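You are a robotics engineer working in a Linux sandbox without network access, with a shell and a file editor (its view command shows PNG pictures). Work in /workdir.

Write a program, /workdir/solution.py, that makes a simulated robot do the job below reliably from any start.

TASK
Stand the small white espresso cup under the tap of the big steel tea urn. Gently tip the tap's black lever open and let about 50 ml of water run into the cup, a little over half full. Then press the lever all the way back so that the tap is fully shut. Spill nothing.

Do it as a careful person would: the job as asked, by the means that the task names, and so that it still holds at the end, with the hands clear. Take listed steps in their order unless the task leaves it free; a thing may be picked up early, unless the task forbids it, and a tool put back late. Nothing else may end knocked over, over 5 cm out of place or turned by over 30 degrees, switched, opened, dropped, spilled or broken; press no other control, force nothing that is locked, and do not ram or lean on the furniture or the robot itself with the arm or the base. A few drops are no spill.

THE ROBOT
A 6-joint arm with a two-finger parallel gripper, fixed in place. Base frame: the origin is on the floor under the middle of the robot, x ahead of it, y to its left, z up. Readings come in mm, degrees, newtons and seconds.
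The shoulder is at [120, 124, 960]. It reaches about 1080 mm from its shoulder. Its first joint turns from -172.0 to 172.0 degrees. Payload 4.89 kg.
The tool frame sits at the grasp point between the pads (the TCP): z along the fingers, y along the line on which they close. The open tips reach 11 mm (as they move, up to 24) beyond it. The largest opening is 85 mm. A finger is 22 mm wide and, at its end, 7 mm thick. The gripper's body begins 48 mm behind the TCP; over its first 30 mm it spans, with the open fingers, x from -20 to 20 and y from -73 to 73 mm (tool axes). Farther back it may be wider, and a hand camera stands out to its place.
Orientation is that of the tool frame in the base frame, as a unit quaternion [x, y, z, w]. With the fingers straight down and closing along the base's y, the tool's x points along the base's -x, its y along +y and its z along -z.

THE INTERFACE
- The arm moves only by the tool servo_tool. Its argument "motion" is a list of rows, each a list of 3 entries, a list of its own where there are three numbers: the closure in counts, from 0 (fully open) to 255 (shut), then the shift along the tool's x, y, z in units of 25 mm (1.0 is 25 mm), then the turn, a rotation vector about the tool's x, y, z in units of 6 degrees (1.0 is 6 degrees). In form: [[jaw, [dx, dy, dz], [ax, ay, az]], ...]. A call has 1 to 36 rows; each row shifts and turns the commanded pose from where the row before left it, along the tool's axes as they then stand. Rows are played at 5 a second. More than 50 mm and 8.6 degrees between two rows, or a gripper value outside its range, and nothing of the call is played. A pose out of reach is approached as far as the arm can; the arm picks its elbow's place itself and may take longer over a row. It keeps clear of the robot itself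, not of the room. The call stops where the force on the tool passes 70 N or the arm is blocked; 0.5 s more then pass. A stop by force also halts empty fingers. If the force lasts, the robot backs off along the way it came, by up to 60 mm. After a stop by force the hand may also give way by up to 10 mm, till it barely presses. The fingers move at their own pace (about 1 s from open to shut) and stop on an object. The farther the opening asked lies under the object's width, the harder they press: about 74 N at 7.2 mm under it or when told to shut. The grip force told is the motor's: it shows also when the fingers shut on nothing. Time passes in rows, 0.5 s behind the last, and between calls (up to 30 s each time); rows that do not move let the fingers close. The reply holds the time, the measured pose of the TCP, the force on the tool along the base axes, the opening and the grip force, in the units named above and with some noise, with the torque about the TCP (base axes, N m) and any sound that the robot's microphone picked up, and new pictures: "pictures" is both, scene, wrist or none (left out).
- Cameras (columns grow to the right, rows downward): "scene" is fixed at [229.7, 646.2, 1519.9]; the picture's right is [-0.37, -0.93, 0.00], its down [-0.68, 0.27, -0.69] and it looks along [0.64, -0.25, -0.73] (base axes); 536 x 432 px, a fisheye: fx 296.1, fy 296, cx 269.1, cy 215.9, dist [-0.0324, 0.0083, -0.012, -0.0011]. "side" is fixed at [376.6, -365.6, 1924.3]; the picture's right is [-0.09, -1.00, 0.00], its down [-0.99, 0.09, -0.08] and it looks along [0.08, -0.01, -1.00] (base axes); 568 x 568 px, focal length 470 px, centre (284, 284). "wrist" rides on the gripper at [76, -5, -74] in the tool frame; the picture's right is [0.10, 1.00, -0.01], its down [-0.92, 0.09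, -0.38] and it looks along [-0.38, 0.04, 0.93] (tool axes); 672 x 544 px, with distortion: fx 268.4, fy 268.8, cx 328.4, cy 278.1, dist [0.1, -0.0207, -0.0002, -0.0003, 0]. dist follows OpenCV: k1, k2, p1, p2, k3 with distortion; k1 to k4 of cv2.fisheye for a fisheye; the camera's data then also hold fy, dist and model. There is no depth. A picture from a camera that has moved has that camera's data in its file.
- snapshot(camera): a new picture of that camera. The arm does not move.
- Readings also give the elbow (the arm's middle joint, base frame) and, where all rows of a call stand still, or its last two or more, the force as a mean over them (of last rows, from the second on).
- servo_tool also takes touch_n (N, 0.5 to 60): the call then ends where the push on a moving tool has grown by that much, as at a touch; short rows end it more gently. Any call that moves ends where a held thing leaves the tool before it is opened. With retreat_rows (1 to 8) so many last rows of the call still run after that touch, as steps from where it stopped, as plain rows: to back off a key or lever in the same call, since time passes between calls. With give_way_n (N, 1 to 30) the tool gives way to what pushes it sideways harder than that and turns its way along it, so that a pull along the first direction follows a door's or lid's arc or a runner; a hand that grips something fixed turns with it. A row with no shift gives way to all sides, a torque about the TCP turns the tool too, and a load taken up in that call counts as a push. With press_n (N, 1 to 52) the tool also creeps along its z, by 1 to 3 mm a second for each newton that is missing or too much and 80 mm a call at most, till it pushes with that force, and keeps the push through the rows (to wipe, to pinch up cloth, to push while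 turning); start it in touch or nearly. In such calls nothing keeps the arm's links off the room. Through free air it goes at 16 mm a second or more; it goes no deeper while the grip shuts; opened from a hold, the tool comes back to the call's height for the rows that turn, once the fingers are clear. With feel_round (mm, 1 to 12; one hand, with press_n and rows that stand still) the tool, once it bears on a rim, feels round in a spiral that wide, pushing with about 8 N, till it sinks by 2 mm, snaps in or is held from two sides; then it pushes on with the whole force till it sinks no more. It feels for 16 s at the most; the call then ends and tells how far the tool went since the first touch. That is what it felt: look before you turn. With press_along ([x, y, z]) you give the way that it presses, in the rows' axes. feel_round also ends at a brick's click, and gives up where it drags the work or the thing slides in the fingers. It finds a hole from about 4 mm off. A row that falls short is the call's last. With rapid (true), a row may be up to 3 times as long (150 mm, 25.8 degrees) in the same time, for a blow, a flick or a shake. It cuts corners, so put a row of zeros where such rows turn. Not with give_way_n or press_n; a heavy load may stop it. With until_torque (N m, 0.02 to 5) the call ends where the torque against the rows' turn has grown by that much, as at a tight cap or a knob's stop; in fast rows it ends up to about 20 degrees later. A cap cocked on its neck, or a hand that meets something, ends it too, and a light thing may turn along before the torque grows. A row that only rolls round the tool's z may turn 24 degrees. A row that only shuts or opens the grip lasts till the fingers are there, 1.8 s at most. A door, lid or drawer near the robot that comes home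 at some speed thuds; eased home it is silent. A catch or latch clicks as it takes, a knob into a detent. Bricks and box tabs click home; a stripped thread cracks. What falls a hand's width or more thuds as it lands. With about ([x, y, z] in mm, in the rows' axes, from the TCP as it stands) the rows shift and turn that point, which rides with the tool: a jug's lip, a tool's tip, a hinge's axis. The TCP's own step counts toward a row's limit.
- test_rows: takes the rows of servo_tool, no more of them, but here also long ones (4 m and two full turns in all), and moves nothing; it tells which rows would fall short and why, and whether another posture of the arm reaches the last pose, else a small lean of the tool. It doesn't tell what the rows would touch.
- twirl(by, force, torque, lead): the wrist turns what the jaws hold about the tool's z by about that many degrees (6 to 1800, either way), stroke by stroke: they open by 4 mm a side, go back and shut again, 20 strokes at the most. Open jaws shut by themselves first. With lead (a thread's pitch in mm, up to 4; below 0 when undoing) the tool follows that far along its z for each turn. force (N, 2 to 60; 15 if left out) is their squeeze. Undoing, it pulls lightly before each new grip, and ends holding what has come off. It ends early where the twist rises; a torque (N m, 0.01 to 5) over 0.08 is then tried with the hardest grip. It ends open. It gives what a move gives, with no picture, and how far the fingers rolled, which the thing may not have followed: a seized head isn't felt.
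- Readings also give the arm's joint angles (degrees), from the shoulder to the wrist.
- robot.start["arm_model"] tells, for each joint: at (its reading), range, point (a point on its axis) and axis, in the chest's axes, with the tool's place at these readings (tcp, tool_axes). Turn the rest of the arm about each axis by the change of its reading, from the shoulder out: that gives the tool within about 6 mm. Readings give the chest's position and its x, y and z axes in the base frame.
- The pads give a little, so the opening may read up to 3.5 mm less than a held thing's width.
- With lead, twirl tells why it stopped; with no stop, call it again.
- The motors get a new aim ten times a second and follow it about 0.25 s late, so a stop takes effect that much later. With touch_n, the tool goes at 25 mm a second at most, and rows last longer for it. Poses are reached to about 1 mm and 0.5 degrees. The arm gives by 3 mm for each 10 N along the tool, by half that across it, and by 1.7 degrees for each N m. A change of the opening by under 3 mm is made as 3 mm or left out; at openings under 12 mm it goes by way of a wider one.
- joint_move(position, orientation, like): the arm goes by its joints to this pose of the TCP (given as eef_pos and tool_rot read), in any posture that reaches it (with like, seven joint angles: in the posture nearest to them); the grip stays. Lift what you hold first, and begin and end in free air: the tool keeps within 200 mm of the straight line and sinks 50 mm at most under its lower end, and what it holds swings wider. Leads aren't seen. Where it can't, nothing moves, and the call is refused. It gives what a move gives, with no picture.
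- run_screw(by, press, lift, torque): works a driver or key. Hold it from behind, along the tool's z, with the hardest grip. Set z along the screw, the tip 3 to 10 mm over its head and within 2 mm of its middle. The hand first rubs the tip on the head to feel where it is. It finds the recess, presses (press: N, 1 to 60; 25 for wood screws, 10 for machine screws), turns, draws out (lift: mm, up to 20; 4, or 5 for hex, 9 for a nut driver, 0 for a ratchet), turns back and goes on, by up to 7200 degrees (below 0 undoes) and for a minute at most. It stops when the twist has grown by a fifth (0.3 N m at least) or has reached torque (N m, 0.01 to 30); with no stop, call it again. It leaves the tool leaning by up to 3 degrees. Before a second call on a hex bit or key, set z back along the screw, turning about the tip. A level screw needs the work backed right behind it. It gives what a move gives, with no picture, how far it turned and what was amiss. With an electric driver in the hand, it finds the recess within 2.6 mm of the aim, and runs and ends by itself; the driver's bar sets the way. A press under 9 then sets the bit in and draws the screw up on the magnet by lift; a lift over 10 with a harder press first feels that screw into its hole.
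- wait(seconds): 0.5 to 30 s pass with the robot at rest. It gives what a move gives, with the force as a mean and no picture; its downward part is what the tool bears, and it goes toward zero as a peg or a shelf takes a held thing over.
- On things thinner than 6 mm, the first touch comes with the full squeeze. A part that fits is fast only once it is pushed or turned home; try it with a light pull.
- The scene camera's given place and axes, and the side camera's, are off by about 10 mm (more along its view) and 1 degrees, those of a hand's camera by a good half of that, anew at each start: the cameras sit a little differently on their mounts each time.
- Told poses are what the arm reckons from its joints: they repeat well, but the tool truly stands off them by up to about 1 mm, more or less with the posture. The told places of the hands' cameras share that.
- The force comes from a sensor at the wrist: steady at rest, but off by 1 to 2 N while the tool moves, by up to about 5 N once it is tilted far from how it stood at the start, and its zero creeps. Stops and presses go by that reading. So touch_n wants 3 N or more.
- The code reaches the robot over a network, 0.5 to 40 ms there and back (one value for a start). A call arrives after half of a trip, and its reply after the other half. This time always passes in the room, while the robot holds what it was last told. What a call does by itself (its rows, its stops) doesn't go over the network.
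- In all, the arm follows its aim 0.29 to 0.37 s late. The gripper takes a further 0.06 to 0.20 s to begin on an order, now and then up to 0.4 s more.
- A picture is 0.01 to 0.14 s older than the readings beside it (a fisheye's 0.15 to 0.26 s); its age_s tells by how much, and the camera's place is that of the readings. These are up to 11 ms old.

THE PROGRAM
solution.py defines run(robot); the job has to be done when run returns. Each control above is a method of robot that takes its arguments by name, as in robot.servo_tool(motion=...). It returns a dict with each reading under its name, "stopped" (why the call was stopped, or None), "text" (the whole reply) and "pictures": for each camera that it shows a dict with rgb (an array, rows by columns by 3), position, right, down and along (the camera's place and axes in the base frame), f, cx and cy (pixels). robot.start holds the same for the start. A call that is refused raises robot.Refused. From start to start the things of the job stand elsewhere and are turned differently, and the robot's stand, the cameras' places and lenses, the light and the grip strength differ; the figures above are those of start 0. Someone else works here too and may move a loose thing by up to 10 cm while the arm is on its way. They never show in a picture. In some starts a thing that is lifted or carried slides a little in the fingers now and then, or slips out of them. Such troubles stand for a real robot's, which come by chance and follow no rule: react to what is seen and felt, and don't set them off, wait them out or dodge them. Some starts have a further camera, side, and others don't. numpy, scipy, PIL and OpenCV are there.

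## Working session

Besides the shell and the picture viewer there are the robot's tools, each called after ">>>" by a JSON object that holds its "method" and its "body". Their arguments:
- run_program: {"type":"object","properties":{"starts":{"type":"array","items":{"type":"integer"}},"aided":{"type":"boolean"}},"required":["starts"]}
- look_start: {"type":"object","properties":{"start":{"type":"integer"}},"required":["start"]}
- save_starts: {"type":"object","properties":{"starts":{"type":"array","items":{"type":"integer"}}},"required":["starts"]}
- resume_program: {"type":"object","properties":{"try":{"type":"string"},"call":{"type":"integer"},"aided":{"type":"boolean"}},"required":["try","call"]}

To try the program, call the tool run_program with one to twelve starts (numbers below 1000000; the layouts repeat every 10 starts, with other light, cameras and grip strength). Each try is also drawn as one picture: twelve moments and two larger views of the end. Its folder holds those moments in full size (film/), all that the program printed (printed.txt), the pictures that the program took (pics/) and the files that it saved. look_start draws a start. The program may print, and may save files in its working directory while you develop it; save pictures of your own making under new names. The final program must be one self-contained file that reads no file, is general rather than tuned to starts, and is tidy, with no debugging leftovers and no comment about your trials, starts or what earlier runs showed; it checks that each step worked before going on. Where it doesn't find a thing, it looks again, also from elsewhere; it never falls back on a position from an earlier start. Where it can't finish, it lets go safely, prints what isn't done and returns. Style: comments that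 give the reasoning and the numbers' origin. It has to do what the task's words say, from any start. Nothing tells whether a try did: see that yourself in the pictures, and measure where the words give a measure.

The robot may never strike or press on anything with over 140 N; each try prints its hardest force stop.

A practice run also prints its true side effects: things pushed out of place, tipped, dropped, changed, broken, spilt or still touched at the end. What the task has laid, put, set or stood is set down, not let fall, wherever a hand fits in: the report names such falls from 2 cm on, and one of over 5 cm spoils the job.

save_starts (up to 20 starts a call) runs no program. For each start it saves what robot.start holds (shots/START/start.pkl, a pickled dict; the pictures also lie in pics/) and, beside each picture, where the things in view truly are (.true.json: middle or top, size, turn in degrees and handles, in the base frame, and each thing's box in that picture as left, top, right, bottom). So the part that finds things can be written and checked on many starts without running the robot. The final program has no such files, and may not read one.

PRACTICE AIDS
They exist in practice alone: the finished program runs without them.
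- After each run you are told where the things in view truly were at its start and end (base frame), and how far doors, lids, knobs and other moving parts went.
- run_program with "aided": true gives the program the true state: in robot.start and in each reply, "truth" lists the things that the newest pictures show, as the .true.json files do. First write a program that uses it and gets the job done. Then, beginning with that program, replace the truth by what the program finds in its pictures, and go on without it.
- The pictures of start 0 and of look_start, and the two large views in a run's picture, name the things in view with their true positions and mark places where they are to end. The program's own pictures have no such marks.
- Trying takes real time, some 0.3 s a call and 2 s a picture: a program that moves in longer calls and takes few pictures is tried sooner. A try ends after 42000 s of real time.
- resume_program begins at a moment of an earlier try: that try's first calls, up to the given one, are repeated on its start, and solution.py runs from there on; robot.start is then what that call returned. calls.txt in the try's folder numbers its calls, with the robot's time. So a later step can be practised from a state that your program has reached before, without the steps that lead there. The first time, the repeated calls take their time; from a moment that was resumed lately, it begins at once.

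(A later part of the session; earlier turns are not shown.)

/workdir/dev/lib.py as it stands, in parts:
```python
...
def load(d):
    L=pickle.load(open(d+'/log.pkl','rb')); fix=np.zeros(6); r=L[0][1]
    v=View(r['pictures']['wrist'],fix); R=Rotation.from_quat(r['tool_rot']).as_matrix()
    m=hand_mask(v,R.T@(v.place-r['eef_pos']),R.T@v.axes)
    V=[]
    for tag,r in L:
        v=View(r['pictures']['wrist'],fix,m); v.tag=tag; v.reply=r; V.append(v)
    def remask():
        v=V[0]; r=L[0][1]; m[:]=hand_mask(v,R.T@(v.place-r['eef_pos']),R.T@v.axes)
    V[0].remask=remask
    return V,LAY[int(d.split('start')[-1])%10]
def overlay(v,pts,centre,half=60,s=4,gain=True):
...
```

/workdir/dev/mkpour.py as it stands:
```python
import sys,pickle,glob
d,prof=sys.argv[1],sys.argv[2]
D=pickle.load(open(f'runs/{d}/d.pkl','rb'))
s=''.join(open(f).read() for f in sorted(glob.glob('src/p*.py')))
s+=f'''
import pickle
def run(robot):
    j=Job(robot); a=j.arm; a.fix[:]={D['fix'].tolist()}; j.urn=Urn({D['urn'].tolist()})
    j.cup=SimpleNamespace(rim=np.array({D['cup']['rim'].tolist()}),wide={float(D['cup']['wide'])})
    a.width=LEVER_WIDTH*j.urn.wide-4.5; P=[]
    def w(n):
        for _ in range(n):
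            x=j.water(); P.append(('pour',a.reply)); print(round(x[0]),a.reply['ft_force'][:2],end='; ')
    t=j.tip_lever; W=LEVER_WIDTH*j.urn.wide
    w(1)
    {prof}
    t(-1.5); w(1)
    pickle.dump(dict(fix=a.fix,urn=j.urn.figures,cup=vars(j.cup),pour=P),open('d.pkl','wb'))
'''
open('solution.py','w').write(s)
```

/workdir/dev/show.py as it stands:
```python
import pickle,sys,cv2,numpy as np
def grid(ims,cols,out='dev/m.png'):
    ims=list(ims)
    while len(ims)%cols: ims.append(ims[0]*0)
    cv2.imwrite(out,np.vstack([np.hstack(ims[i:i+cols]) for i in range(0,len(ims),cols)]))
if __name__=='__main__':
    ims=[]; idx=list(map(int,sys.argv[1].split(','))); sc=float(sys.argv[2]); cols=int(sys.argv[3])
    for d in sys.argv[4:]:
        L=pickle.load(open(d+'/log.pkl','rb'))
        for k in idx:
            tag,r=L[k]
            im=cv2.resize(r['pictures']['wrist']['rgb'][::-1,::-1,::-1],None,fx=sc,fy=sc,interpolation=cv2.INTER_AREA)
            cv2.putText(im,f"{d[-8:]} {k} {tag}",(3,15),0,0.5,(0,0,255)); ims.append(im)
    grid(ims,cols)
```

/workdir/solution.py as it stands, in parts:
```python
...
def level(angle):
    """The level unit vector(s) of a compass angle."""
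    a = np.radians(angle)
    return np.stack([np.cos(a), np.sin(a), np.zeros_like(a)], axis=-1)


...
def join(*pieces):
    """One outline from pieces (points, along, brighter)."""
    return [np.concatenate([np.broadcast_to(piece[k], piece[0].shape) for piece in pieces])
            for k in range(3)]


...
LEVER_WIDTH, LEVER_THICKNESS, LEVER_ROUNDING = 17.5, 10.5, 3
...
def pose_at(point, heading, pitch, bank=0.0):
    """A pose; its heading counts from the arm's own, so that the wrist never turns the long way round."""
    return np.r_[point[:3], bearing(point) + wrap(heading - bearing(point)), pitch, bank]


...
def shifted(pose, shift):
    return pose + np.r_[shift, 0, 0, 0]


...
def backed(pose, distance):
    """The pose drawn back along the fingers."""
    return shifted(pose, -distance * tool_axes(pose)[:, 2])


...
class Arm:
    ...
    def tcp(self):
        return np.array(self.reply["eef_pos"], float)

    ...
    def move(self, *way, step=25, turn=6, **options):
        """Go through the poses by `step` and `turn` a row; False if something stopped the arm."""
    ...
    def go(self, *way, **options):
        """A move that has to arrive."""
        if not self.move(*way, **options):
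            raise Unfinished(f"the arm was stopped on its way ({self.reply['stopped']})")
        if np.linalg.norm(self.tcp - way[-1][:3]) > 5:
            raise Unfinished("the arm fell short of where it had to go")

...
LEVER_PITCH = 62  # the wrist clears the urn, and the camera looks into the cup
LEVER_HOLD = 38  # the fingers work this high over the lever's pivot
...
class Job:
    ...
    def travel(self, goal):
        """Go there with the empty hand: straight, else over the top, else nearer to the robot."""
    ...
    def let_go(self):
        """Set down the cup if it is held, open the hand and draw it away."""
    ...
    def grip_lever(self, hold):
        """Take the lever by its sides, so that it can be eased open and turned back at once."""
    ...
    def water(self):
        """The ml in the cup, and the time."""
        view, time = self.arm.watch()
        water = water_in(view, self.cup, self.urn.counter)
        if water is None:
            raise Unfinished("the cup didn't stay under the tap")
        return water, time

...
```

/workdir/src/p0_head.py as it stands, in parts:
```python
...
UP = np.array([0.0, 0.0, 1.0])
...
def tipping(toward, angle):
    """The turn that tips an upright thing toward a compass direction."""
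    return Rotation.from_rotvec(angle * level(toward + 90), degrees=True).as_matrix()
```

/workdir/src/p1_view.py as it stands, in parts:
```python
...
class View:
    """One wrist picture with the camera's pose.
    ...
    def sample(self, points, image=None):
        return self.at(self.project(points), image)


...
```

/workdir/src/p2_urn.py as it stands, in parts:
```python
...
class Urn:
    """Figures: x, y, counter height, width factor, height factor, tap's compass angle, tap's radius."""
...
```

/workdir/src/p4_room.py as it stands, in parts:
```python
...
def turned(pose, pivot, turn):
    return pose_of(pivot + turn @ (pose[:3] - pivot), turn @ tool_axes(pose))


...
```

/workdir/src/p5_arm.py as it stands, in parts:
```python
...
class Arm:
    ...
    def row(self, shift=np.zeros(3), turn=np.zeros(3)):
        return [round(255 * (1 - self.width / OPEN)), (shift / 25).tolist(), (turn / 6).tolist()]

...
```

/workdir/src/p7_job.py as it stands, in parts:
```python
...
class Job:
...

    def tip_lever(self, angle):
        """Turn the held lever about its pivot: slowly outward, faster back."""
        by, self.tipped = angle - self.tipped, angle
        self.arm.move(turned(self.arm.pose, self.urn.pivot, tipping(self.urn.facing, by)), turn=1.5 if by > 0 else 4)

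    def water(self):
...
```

View /workdir/dev/m.png

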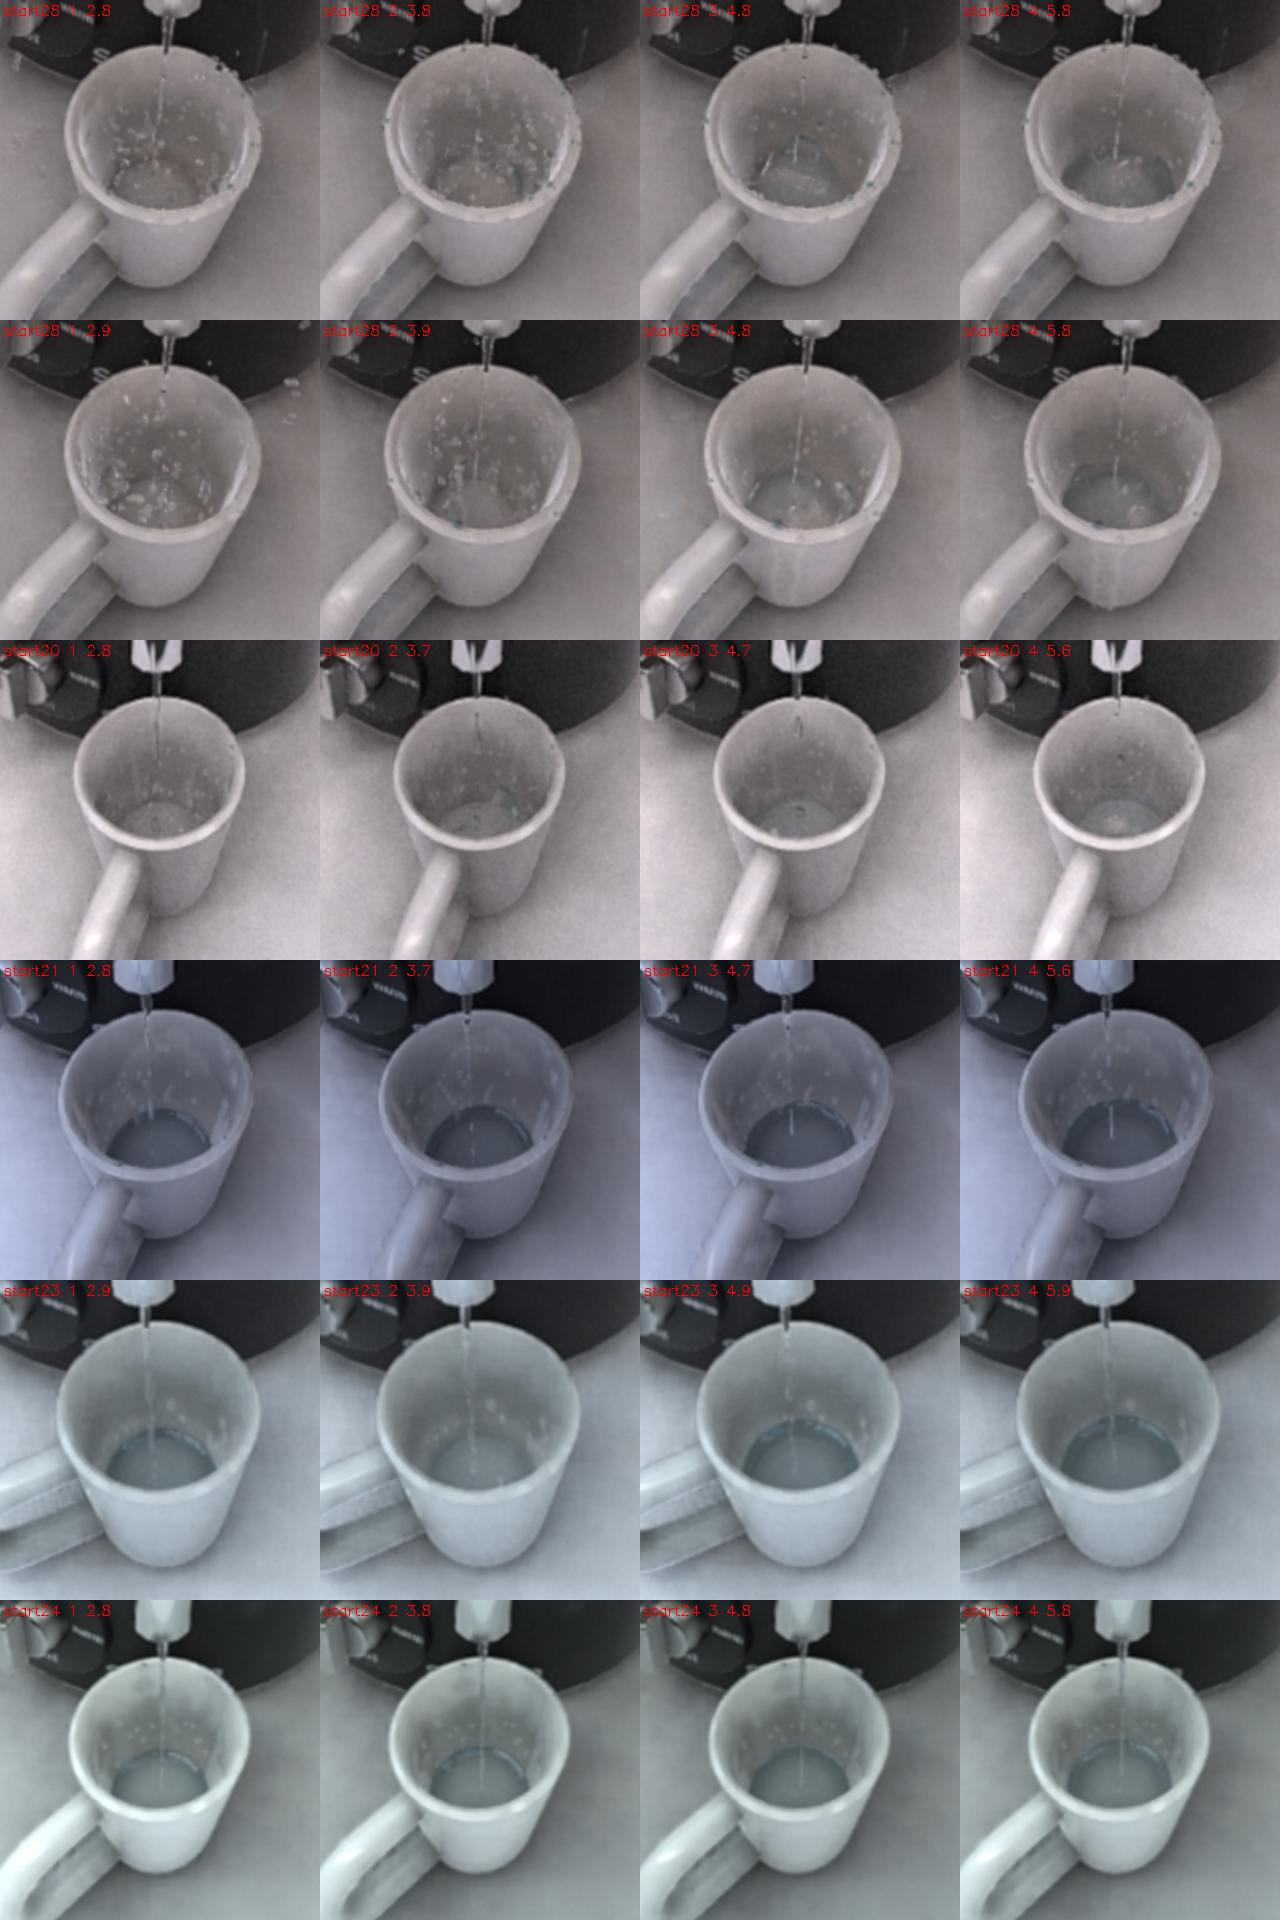

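```bash
cd /workdir && python3 dev/mkpour.py 018_start28 "t(4.5); w(9); t(7); w(2)"
```

```text
(no output)
```

>>> {"method": "resume_program", "body": {"try": "018_start28", "call": 90}}

```text
start 28: the program ran to its end; ended at 228 s after 17 calls; force stops 0; side effects: spilled 6 ml or g; tea urn tap is still touched; something was spilt; picture: runs/020_start28/film.png
truly, at the start (base frame, mm): espresso cup middle [672.0, -382.0, 911.0], turned 137.0 degrees; teapot lid middle [252.0, -561.0, 1011.0], turned -146.0 degrees; teapot middle [255.0, -559.0, 942.0], turned -146.0 degrees; tea urn tap lever middle [518.0, -664.0, 1054.0], turned to 0.0 degrees (shut 0.0, open 60.0)
truly, at the end (base frame, mm): espresso cup middle [517.0, -641.0, 911.0], turned 81.0 degrees; tea urn tap lever middle [518.0, -664.0, 1054.0], turned to 0.0 degrees (shut 0.0, open 60.0); tea urn heat dial middle [592.0, -671.0, 934.0], turned to 180.0 degrees (shut 180.0, open 0.0); tea urn middle [586.0, -772.0, 1076.0], turned -148.0 degrees; urn lid middle [599.0, -793.0, 1283.0], turned -148.0 degrees; teapot lid middle [252.0, -561.0, 1011.0], turned -146.0 degrees; teapot middle [255.0, -559.0, 942.0], turned -146.0 degrees; teapot lid middle [282.0, -852.0, 1011.0], turned -123.0 degrees; teapot middle [284.0, -849.0, 942.0], turned -123.0 degrees; saucer middle [866.0, -733.0, 948.0], turned 60.0 degrees; saucer middle [866.0, -733.0, 937.0], turned 60.0 degrees; saucer middle [866.0, -733.0, 927.0], turned 60.0 degrees; saucer middle [866.0, -733.0, 916.0], turned 60.0 degrees; saucer middle [866.0, -733.0, 905.0], turned 60.0 degrees; saucer middle [866.0, -733.0, 894.0], turned 60.0 degrees
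truly, parts that move: tea urn tap lever turns from 0 (shut) to 60 (open) degrees: 0 at the start, 0 to 6.8 on the way, 0 at the end; tea urn heat dial turns from 180 (shut) to 0 (open) degrees: 180 at the start, 180 to 180 on the way, 180 at the end
0 [-1.1, -0.2]; 0 [-0.3, 0.9]; 0 [-0.3, 1.4]; 0 [-1.5, 0.3]; 0 [-1.3, 0.4]; 0 [-1.5, 0.3]; 0 [-1.5, 0.6]; 0 [-0.3, 0.5]; 0 [-1.6, 0.3]; 0 [0.0, 1.0]; 16 [-0.4, 0.8]; 19 [-0.1, 0.9]; 16 [-3.0, 4.8];
```

```bash
cd /workdir && python3 dev/mkpour.py 018_start28 "t(11); w(4)"
```

```text
(no output)
```

>>> {"method": "resume_program", "body": {"try": "018_start28", "call": 90}}

```text
start 28: the program ran to its end; ended at 221 s after 9 calls; force stops 0; side effects: tea urn tap is still touched; something was spilt; picture: runs/021_start28/film.png
truly, at the start (base frame, mm): espresso cup middle [672.0, -382.0, 911.0], turned 137.0 degrees; teapot lid middle [252.0, -561.0, 1011.0], turned -146.0 degrees; teapot middle [255.0, -559.0, 942.0], turned -146.0 degrees; tea urn tap lever middle [518.0, -664.0, 1054.0], turned to 0.0 degrees (shut 0.0, open 60.0)
truly, at the end (base frame, mm): espresso cup middle [517.0, -641.0, 911.0], turned 81.0 degrees; tea urn tap lever middle [518.0, -664.0, 1054.0], turned to -0.0 degrees (shut 0.0, open 60.0); tea urn heat dial middle [592.0, -671.0, 934.0], turned to 180.0 degrees (shut 180.0, open 0.0); tea urn middle [586.0, -772.0, 1076.0], turned -148.0 degrees; urn lid middle [599.0, -793.0, 1283.0], turned -148.0 degrees; teapot lid middle [252.0, -561.0, 1011.0], turned -146.0 degrees; teapot middle [255.0, -559.0, 942.0], turned -146.0 degrees; teapot lid middle [282.0, -852.0, 1011.0], turned -123.0 degrees; teapot middle [284.0, -849.0, 942.0],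 turned -123.0 degrees; saucer middle [866.0, -733.0, 948.0], turned 60.0 degrees; saucer middle [866.0, -733.0, 937.0], turned 60.0 degrees; saucer middle [866.0, -733.0, 927.0], turned 60.0 degrees; saucer middle [866.0, -733.0, 916.0], turned 60.0 degrees; saucer middle [866.0, -733.0, 905.0], turned 60.0 degrees; saucer middle [866.0, -733.0, 894.0], turned 60.0 degrees
truly, parts that move: tea urn tap lever turns from 0 (shut) to 60 (open) degrees: 0 at the start, 0 to 10.7 on the way, -0 at the end; tea urn heat dial turns from 180 (shut) to 0 (open) degrees: 180 at the start, 180 to 180 on the way, 180 at the end
0 [-0.1, 0.6]; 0 [-1.8, 0.7]; 18 [0.0, 1.7]; 20 [0.1, 2.1]; 24 [-1.7, 0.7]; 29 [-2.7, 1.8];
```

```bash
cd /workdir; timeout 200 python3 - <<'E'
import sys; sys.path.insert(0,'dev')
from lib import *
ims=[]
for d,ks in (('020_start28',(1,2,3,4,5,7,9,10)),('021_start28',(1,2,3,5))):
    D=pickle.load(open(f'runs/{d}/d.pkl','rb')); u=Urn(D['urn']); rim=D['cup']['rim']
    for k in ks:
        r=D['pour'][k][1]; v=View(r['pictures']['wrist'],D['fix']); im=overlay(v,np.zeros((0,3)),rim-10*UP,70,3,False)
        cv2.putText(im,f"{d} {k} {r['t']-D['pour'][0][1]['t']:.1f}",(3,15),0,.5,(0,0,255)); ims.append(im)
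grid(ims,4)
E
```

```text
(no output)
```

View /workdir/dev/m.png

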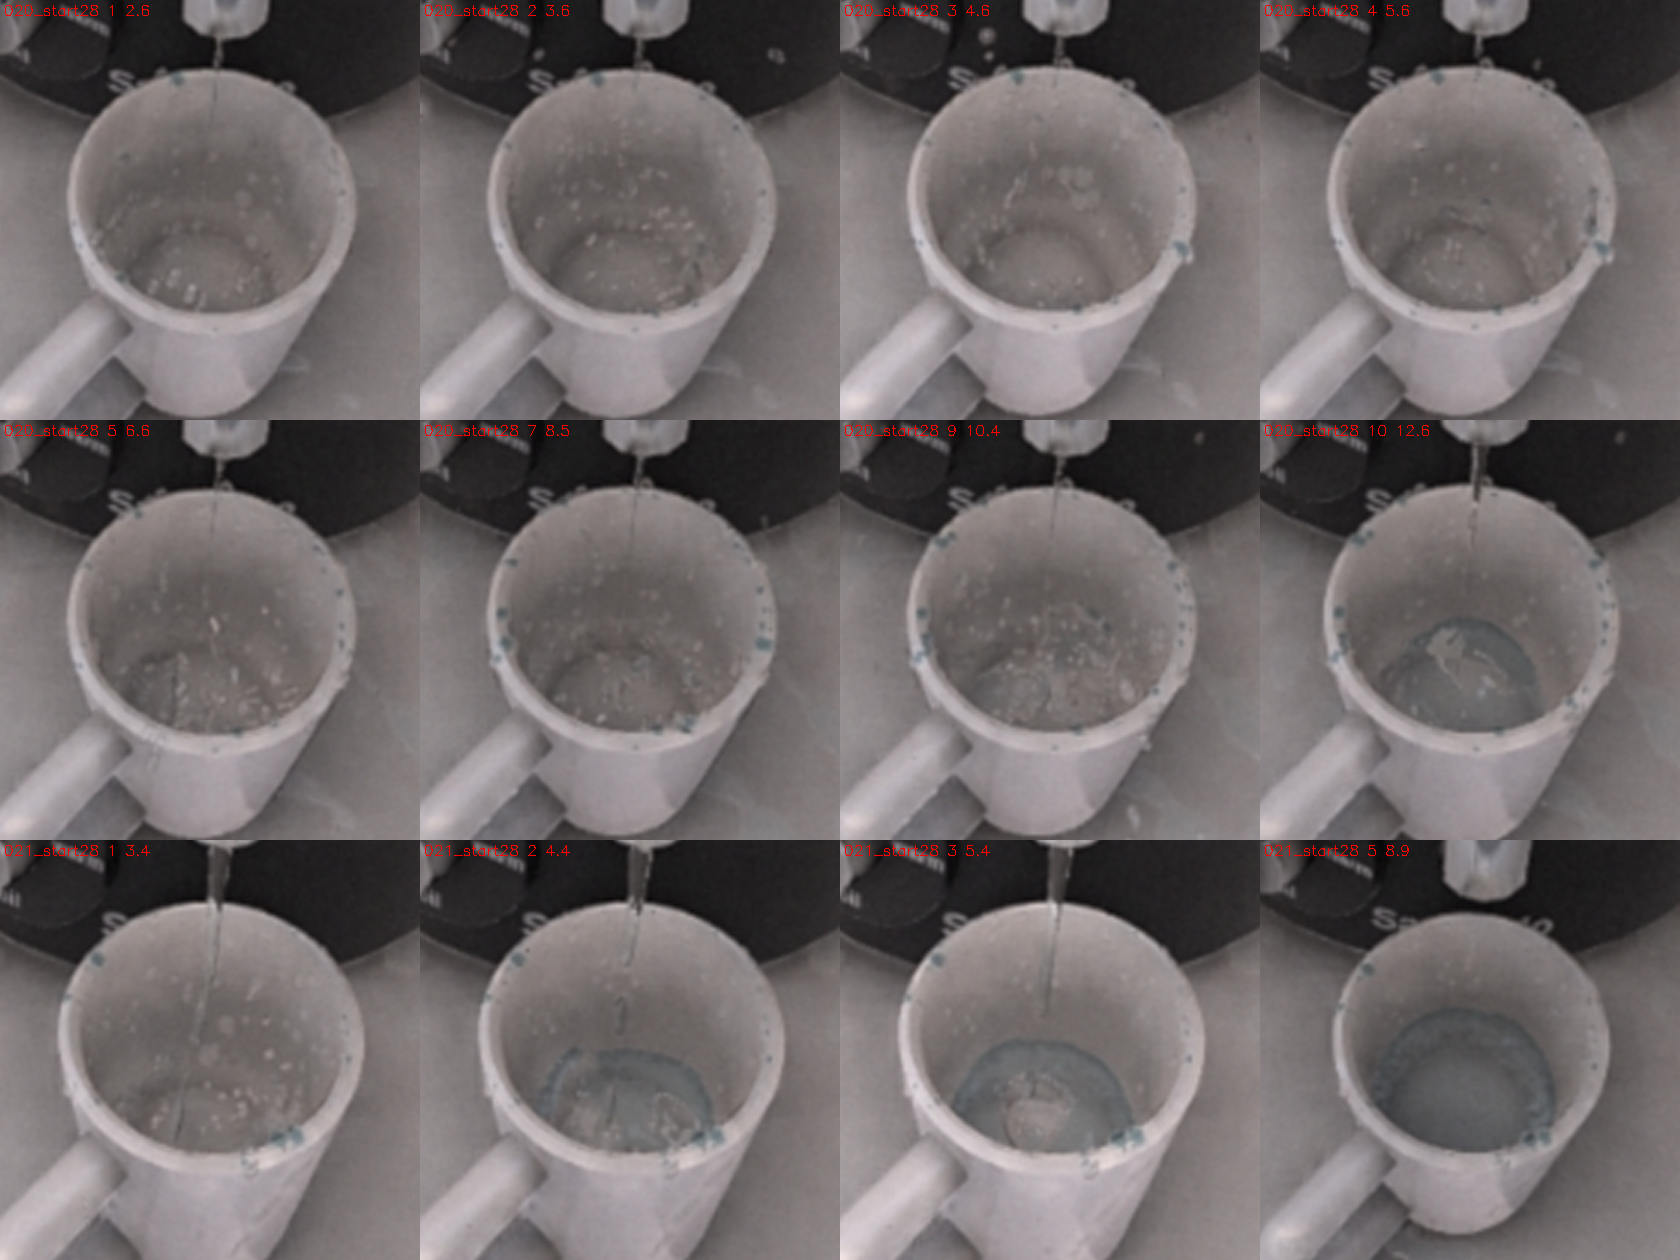

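```bash
cd /workdir && python3 dev/mkpour.py 018_start28 "t(4.5); a.width=30; w(8); a.grip(W-2.5)"
```

```text
(no output)
```

>>> {"method": "resume_program", "body": {"try": "018_start28", "call": 90}}

```text
start 28: the program ran to its end; ended at 226 s after 14 calls; force stops 0; side effects: tea urn tap is still touched; something was spilt; picture: runs/022_start28/film.png
truly, at the start (base frame, mm): espresso cup middle [672.0, -382.0, 911.0], turned 137.0 degrees; teapot lid middle [252.0, -561.0, 1011.0], turned -146.0 degrees; teapot middle [255.0, -559.0, 942.0], turned -146.0 degrees; tea urn tap lever middle [518.0, -664.0, 1054.0], turned to 0.0 degrees (shut 0.0, open 60.0)
truly, at the end (base frame, mm): espresso cup middle [517.0, -641.0, 911.0], turned 81.0 degrees; tea urn tap lever middle [518.0, -664.0, 1054.0], turned to -0.0 degrees (shut 0.0, open 60.0); tea urn heat dial middle [592.0, -671.0, 934.0], turned to 180.0 degrees (shut 180.0, open 0.0); tea urn middle [586.0, -772.0, 1076.0], turned -148.0 degrees; urn lid middle [599.0, -793.0, 1283.0], turned -148.0 degrees; teapot lid middle [252.0, -561.0, 1011.0], turned -146.0 degrees; teapot middle [255.0, -559.0, 942.0], turned -146.0 degrees; teapot lid middle [282.0, -852.0, 1011.0], turned -123.0 degrees; teapot middle [284.0, -849.0, 942.0], turned -123.0 degrees; saucer middle [866.0, -733.0, 948.0], turned 60.0 degrees; saucer middle [866.0, -733.0, 937.0], turned 60.0 degrees; saucer middle [866.0, -733.0, 927.0], turned 60.0 degrees; saucer middle [866.0, -733.0, 916.0], turned 60.0 degrees; saucer middle [866.0, -733.0, 905.0], turned 60.0 degrees; saucer middle [866.0, -733.0, 894.0], turned 60.0 degrees
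truly, parts that move: tea urn tap lever turns from 0 (shut) to 60 (open) degrees: 0 at the start, 0 to 4.6 on the way, -0 at the end; tea urn heat dial turns from 180 (shut) to 0 (open) degrees: 180 at the start, 180 to 180 on the way, 180 at the end
0 [-1.0, 0.1]; 0 [-0.1, -0.4]; 0 [-0.1, 0.0]; 0 [-0.2, -0.4]; 0 [-0.3, -0.2]; 0 [-0.1, -0.3]; 2 [-0.3, -0.2]; 8 [-0.1, -0.1]; 12 [-0.2, -0.3]; 14 [-3.8, 3.3];
```

```bash
cd /workdir; cat > dev/t28.py <<'E'
from lib import *
ims=[]
for a in sys.argv[1:]:
    d,ks=a.split(':')
    D=pickle.load(open(f'runs/{d}/d.pkl','rb')); u=Urn(D['urn']); rim=D['cup']['rim']
    for k in map(int,ks.split(',')):
        r=D['pour'][k][1]; v=View(r['pictures']['wrist'],D['fix']); im=overlay(v,np.zeros((0,3)),rim-10*UP,66,3,False)
        cv2.putText(im,f"{d} {k} {r['t']-D['pour'][0][1]['t']:.1f}",(3,15),0,.5,(0,0,255)); ims.append(im)
grid(ims,4)
E
timeout 100 python3 dev/t28.py 022_start28:1,2,3,4,5,6,8,9
```

```text
(no output)
```

View /workdir/dev/m.png

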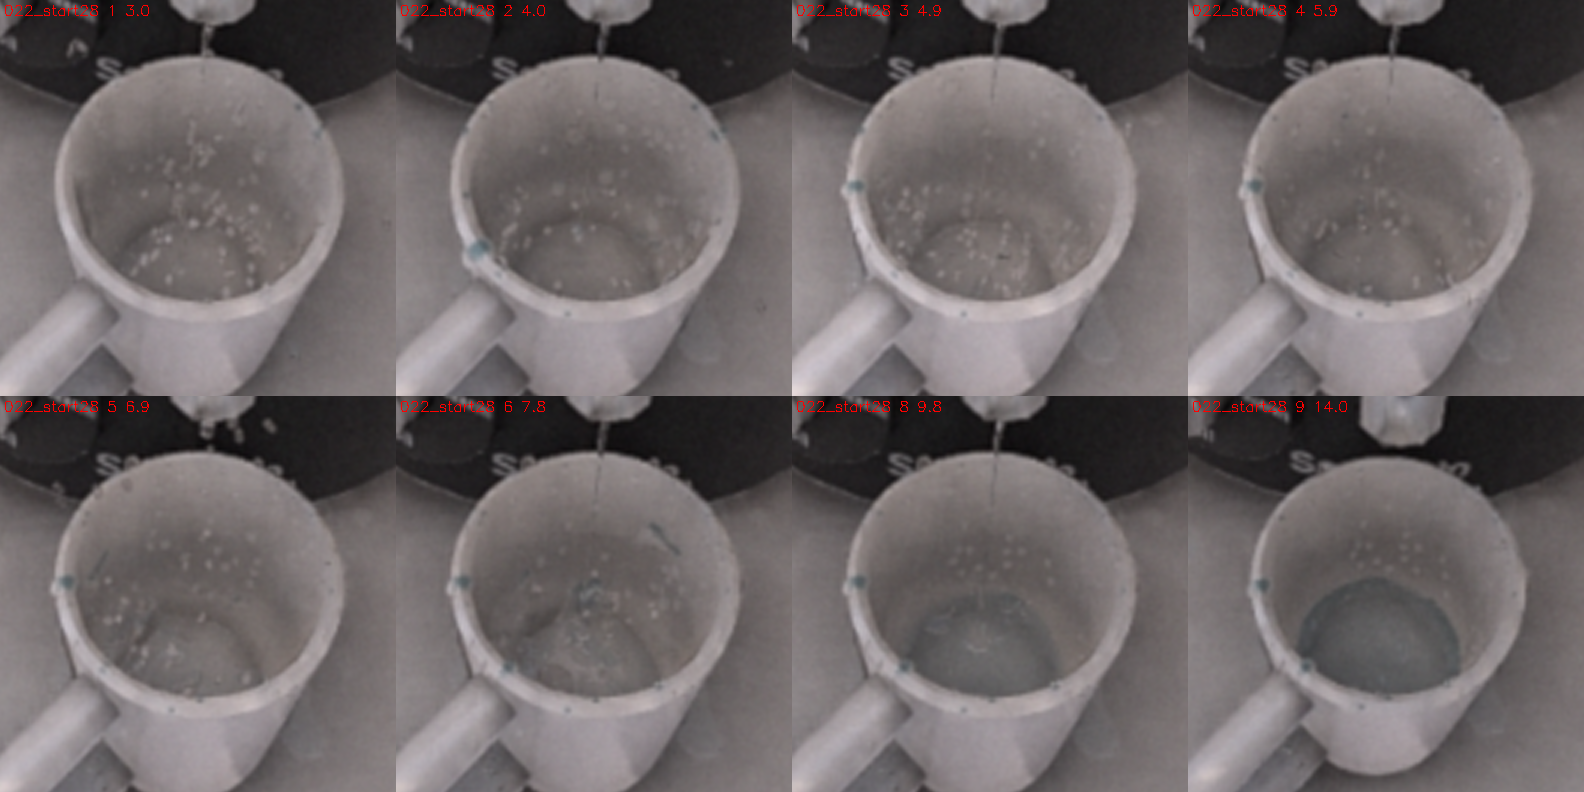

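```bash
cd /workdir; python3 dev/mkpour.py 018_start28 "t(2.5); p=a.pose; f=lambda x: turned(p,j.urn.pivot,tipping(j.urn.facing,x-2.5)); a.move(f(10),f(17),f(17),f(17),f(17),f(12),f(7),turn=8); j.tipped=7; w(3)"
```

```text
(no output)
```

>>> {"method": "resume_program", "body": {"try": "018_start28", "call": 90}}

```text
start 28: the program ran to its end; ended at 221 s after 9 calls; force stops 0; side effects: tea urn tap is still touched; picture: runs/023_start28/film.png
truly, at the start (base frame, mm): espresso cup middle [672.0, -382.0, 911.0], turned 137.0 degrees; teapot lid middle [252.0, -561.0, 1011.0], turned -146.0 degrees; teapot middle [255.0, -559.0, 942.0], turned -146.0 degrees; tea urn tap lever middle [518.0, -664.0, 1054.0], turned to 0.0 degrees (shut 0.0, open 60.0)
truly, at the end (base frame, mm): espresso cup middle [517.0, -641.0, 911.0], turned 81.0 degrees; tea urn tap lever middle [518.0, -664.0, 1054.0], turned to 0.0 degrees (shut 0.0, open 60.0); tea urn heat dial middle [592.0, -671.0, 934.0], turned to 180.0 degrees (shut 180.0, open 0.0); tea urn middle [586.0, -772.0, 1076.0], turned -148.0 degrees; urn lid middle [599.0, -793.0, 1283.0], turned -148.0 degrees; teapot lid middle [252.0, -561.0, 1011.0], turned -146.0 degrees; teapot middle [255.0, -559.0, 942.0], turned -146.0 degrees; teapot lid middle [282.0, -852.0, 1011.0], turned -123.0 degrees; teapot middle [284.0, -849.0, 942.0], turned -123.0 degrees; saucer middle [866.0, -733.0, 948.0], turned 60.0 degrees; saucer middle [866.0, -733.0, 937.0], turned 60.0 degrees; saucer middle [866.0, -733.0, 927.0], turned 60.0 degrees; saucer middle [866.0, -733.0, 916.0], turned 60.0 degrees; saucer middle [866.0, -733.0, 905.0], turned 60.0 degrees; saucer middle [866.0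, -733.0, 894.0], turned 60.0 degrees
truly, parts that move: tea urn tap lever turns from 0 (shut) to 60 (open) degrees: 0 at the start, 0 to 6.9 on the way, 0 at the end; tea urn heat dial turns from 180 (shut) to 0 (open) degrees: 180 at the start, 180 to 180 on the way, 180 at the end
0 [-0.1, 0.6]; 14 [-1.9, 3.2]; 14 [-3.0, 2.9]; 19 [-2.9, 1.5]; 21 [-3.8, 4.3];
```

```bash
cd /workdir && cat > dev/mkpour2.py <<'E'
import sys,pickle,glob
d,shift,prof=sys.argv[1:4]
D=pickle.load(open(f'runs/{d}/d.pkl','rb'))
s=''.join(open(f).read() for f in sorted(glob.glob('src/p*.py')))
s+=f'''
import pickle
def run(robot):
    j=Job(robot); a=j.arm; a.fix[:]={D['fix'].tolist()}; urn=j.urn=Urn({D['urn'].tolist()})
    sh=np.array([{shift}])@[urn.out,level(urn.facing+90)]
    j.cup=SimpleNamespace(rim=sh+np.array({D['cup']['rim'].tolist()}),wide={float(D['cup']['wide'])})
    a.width=51; j.held_at=a.tcp[2]-17; a.move(shifted(a.pose,sh),step=5); j.let_go()
    hold = backed(pose_at(urn.pivot + LEVER_HOLD * urn.tall * UP, urn.facing + 180, LEVER_PITCH), 14)
    a.go(shifted(a.pose,60*UP+40*urn.out)); assert j.travel(backed(hold,50)); j.grip_lever(hold); P=[]
    def w(n):
        for _ in range(n):
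            x=j.water(); P.append(('pour',a.reply)); print(round(x[0]),end='; ')
    t=j.tip_lever; W=LEVER_WIDTH*j.urn.wide
    w(1)
    {prof}
    t(-1.5); w(1)
    pickle.dump(dict(fix=a.fix,urn=j.urn.figures,cup=vars(j.cup),pour=P),open('d.pkl','wb'))
'''
open('solution.py','w').write(s)
E
python3 dev/mkpour2.py 018_start28 "14,0" "t(4.5); w(7)"
```

```text
(no output)
```

>>> {"method": "resume_program", "body": {"try": "018_start28", "call": 68}}

```text
start 28: the program ran to its end; ended at 203 s after 31 calls; force stops 0; side effects: spilled 5 ml or g; tea urn tap is still touched; something was spilt; picture: runs/024_start28/film.png
truly, at the start (base frame, mm): espresso cup middle [672.0, -382.0, 911.0], turned 137.0 degrees; teapot lid middle [252.0, -561.0, 1011.0], turned -146.0 degrees; teapot middle [255.0, -559.0, 942.0], turned -146.0 degrees; tea urn tap lever middle [518.0, -664.0, 1054.0], turned to 0.0 degrees (shut 0.0, open 60.0)
truly, at the end (base frame, mm): espresso cup middle [509.0, -628.0, 911.0], turned 81.0 degrees; tea urn tap lever middle [518.0, -664.0, 1054.0], turned to 0.0 degrees (shut 0.0, open 60.0); tea urn heat dial middle [592.0, -671.0, 934.0], turned to 180.0 degrees (shut 180.0, open 0.0); tea urn middle [586.0, -772.0, 1076.0], turned -148.0 degrees; urn lid middle [599.0, -793.0, 1283.0], turned -148.0 degrees; teapot lid middle [252.0, -561.0, 1011.0], turned -146.0 degrees; teapot middle [255.0, -559.0, 942.0], turned -146.0 degrees; teapot lid middle [282.0, -852.0, 1011.0], turned -123.0 degrees; teapot middle [284.0, -849.0, 942.0], turned -123.0 degrees; saucer middle [866.0, -733.0, 948.0], turned 60.0 degrees; saucer middle [866.0, -733.0, 937.0], turned 60.0 degrees; saucer middle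 [866.0, -733.0, 927.0], turned 60.0 degrees; saucer middle [866.0, -733.0, 916.0], turned 60.0 degrees; saucer middle [866.0, -733.0, 905.0], turned 60.0 degrees; saucer middle [866.0, -733.0, 894.0], turned 60.0 degrees
truly, parts that move: tea urn tap lever turns from 0 (shut) to 60 (open) degrees: 0 at the start, 0 to 4.5 on the way, 0 at the end; tea urn heat dial turns from 180 (shut) to 0 (open) degrees: 180 at the start, 180 to 180 on the way, 180 at the end; tea top drawer slides from 0 (shut) to 392 (open) mm: 0 at the start, 0 to 0 on the way, 0 at the end
0; 0; 0; 0; 0; 0; 0; 0; 0;
```

```bash
cd /workdir && timeout 100 python3 dev/t28.py 023_start28:1,2,3,4 024_start28:1,2,3,4,5,6,7,8
```

```text
(no output)
```

View /workdir/dev/m.png

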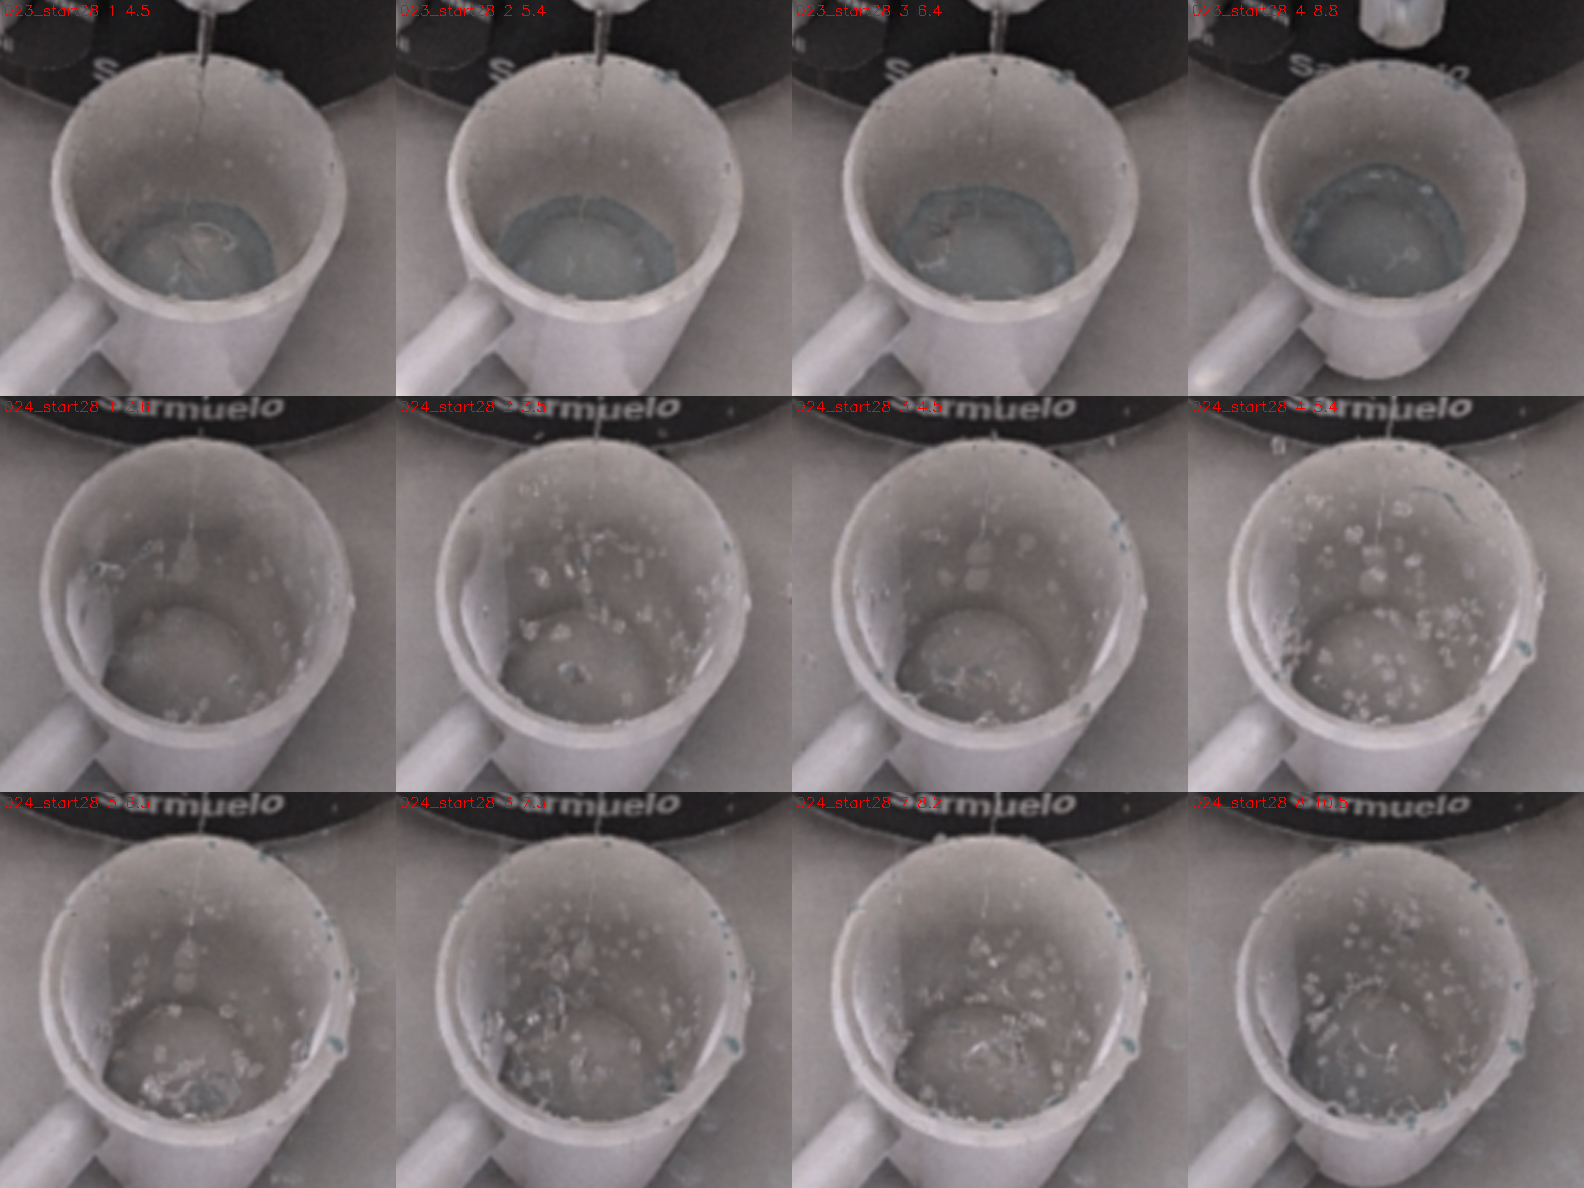

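```bash
cd /workdir; cat > dev/t29.py <<'E'
from lib import *
ims=[]
for a in sys.argv[1:]:
    d,k=(a+':-1').split(':')[:2]
    D=pickle.load(open(f'runs/{d}/d.pkl','rb')); u=Urn(D['urn']); rim=D['cup']['rim']
    x,y=np.mgrid[-130:75:1.,-260:260:1.]; P=u.under_tap+x[...,None]*u.out+y[...,None]*level(u.facing+90)
    A,B=[View(D['pour'][i][1]['pictures']['wrist'],D['fix']) for i in (0,int(k))]
    df=[ndimage.gaussian_filter(np.nan_to_num(B.sample(P,getattr(B,n))-A.sample(P,getattr(A,n))),1.2) for n in ('grey','redness')]
    df=[q-ndimage.median_filter(q[::4,::4],25).repeat(4,0).repeat(4,1)[:q.shape[0],:q.shape[1]] for q in df]
    im=np.clip(128+np.stack([df[0]*900-df[1]*1800,df[0]*900,df[0]*900+df[1]*1800],-1),0,255).astype(np.uint8)
    cv2.putText(im,d,(3,15),0,.5,(0,0,255)); ims.append(im)
grid(ims,2)
E
timeout 200 python3 dev/t29.py 018_start28:-3 019_start28 020_start28 021_start28 022_start28 023_start28
```

```text
(no output)
```

View /workdir/dev/m.png

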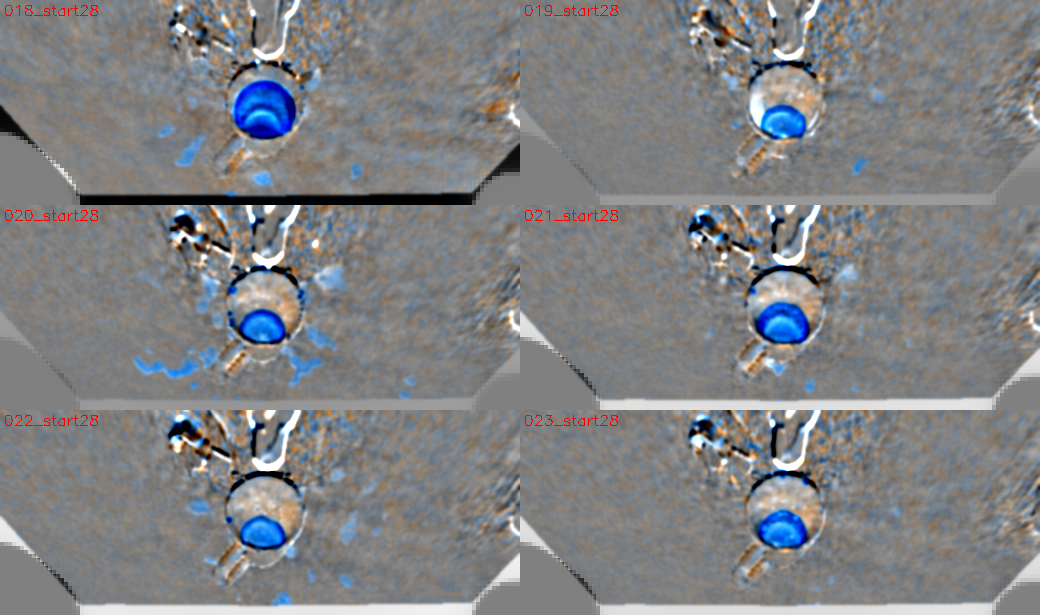

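```bash
cd /workdir && cat > dev/sub.py <<'E'
def sub(p,*pairs):
    s=open(p).read()
    for a,b in pairs:
        assert s.count(a)==1,(p,a,s.count(a)); s=s.replace(a,b)
    open(p,'w').write(s)
E
python3 - <<'E'
from dev.sub import sub
sub('src/p7_job.py',
('''    def tip_lever(self, angle):
        """Turn the held lever about its pivot: slowly outward, faster back."""
        by, self.tipped = angle - self.tipped, angle
        self.arm.move(turned(self.arm.pose, self.urn.pivot, tipping(self.urn.facing, by)), turn=1.5 if by > 0 else 4)
''','''    def tip_lever(self, *angles):
        """Turn the held lever outward about its pivot, through the angles, one to a row."""
        arm, urn = self.arm, self.urn
        way = [turned(arm.pose, urn.pivot, tipping(urn.facing, angle - self.tipped)) for angle in angles]
        self.tipped = angles[-1]
        arm.move(*way, turn=8)
'''))
E
python3 dev/mkpour.py 018_start28 "t(1,2.5,10,17,20,20,20,13,7); w(2)"
```

```text
(no output)
```

>>> {"method": "resume_program", "body": {"try": "018_start28", "call": 90}}

```text
start 28: the program ran to its end; ended at 219 s after 7 calls; force stops 0; side effects: tea urn tap is still touched; something was spilt; picture: runs/025_start28/film.png
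truly, at the start (base frame, mm): espresso cup middle [672.0, -382.0, 911.0], turned 137.0 degrees; teapot lid middle [252.0, -561.0, 1011.0], turned -146.0 degrees; teapot middle [255.0, -559.0, 942.0], turned -146.0 degrees; tea urn tap lever middle [518.0, -664.0, 1054.0], turned to 0.0 degrees (shut 0.0, open 60.0)
truly, at the end (base frame, mm): espresso cup middle [517.0, -641.0, 911.0], turned 81.0 degrees; tea urn tap lever middle [518.0, -664.0, 1054.0], turned to -0.0 degrees (shut 0.0, open 60.0); tea urn heat dial middle [592.0, -671.0, 934.0], turned to 180.0 degrees (shut 180.0, open 0.0); tea urn middle [586.0, -772.0, 1076.0], turned -148.0 degrees; urn lid middle [599.0, -793.0, 1283.0], turned -148.0 degrees; teapot lid middle [252.0, -561.0, 1011.0], turned -146.0 degrees; teapot middle [255.0, -559.0, 942.0], turned -146.0 degrees; teapot lid middle [282.0, -852.0, 1011.0], turned -123.0 degrees; teapot middle [284.0, -849.0, 942.0], turned -123.0 degrees; saucer middle [866.0, -733.0, 948.0], turned 60.0 degrees; saucer middle [866.0, -733.0, 937.0], turned 60.0 degrees; saucer middle [866.0, -733.0, 927.0], turned 60.0 degrees; saucer middle [866.0, -733.0, 916.0], turned 60.0 degrees; saucer middle [866.0, -733.0, 905.0], turned 60.0 degrees; saucer middle [866.0, -733.0, 894.0], turned 60.0 degrees
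truly, parts that move: tea urn tap lever turns from 0 (shut) to 60 (open) degrees: 0 at the start, 0 to 7.1 on the way, -0 at the end; tea urn heat dial turns from 180 (shut) to 0 (open) degrees: 180 at the start, 180 to 180 on the way, 180 at the end
0 [-0.4, 0.7]; 12 [-1.6, 0.8]; 18 [-1.9, -0.3]; 19 [-4.9, 5.9];
```

```bash
cd /workdir && python3 dev/mkpour.py 018_start28 "t(1,2.5,10,17.5,25,28,25,19,13,7); w(2)"
```

```text
(no output)
```

>>> {"method": "resume_program", "body": {"try": "018_start28", "call": 90}}

```text
start 28: the program ran to its end; ended at 219 s after 7 calls; force stops 0; side effects: tea urn tap is still touched; something was spilt; picture: runs/026_start28/film.png
truly, at the start (base frame, mm): espresso cup middle [672.0, -382.0, 911.0], turned 137.0 degrees; teapot lid middle [252.0, -561.0, 1011.0], turned -146.0 degrees; teapot middle [255.0, -559.0, 942.0], turned -146.0 degrees; tea urn tap lever middle [518.0, -664.0, 1054.0], turned to 0.0 degrees (shut 0.0, open 60.0)
truly, at the end (base frame, mm): espresso cup middle [517.0, -641.0, 911.0], turned 81.0 degrees; tea urn tap lever middle [518.0, -664.0, 1054.0], turned to 0.0 degrees (shut 0.0, open 60.0); tea urn heat dial middle [592.0, -671.0, 934.0], turned to 180.0 degrees (shut 180.0, open 0.0); tea urn middle [586.0, -772.0, 1076.0], turned -148.0 degrees; urn lid middle [599.0, -793.0, 1283.0], turned -148.0 degrees; teapot lid middle [252.0, -561.0, 1011.0], turned -146.0 degrees; teapot middle [255.0, -559.0, 942.0], turned -146.0 degrees; teapot lid middle [282.0, -852.0, 1011.0], turned -123.0 degrees; teapot middle [284.0, -849.0, 942.0], turned -123.0 degrees; saucer middle [866.0, -733.0, 948.0], turned 60.0 degrees; saucer middle [866.0, -733.0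, 937.0], turned 60.0 degrees; saucer middle [866.0, -733.0, 927.0], turned 60.0 degrees; saucer middle [866.0, -733.0, 916.0], turned 60.0 degrees; saucer middle [866.0, -733.0, 905.0], turned 60.0 degrees; saucer middle [866.0, -733.0, 894.0], turned 60.0 degrees
truly, parts that move: tea urn tap lever turns from 0 (shut) to 60 (open) degrees: 0 at the start, 0 to 6.9 on the way, 0 at the end; tea urn heat dial turns from 180 (shut) to 0 (open) degrees: 180 at the start, 180 to 180 on the way, 180 at the end
0 [-0.4, 0.7]; 20 [-0.7, 3.5]; 20 [1.7, 4.2]; 21 [-3.3, 4.6];
```

```bash
cd /workdir && python3 dev/mkpour.py 018_start28 "t(1,2.5,10,15,15,15,15,15,15,11,7); w(2)"
```

```text
(no output)
```

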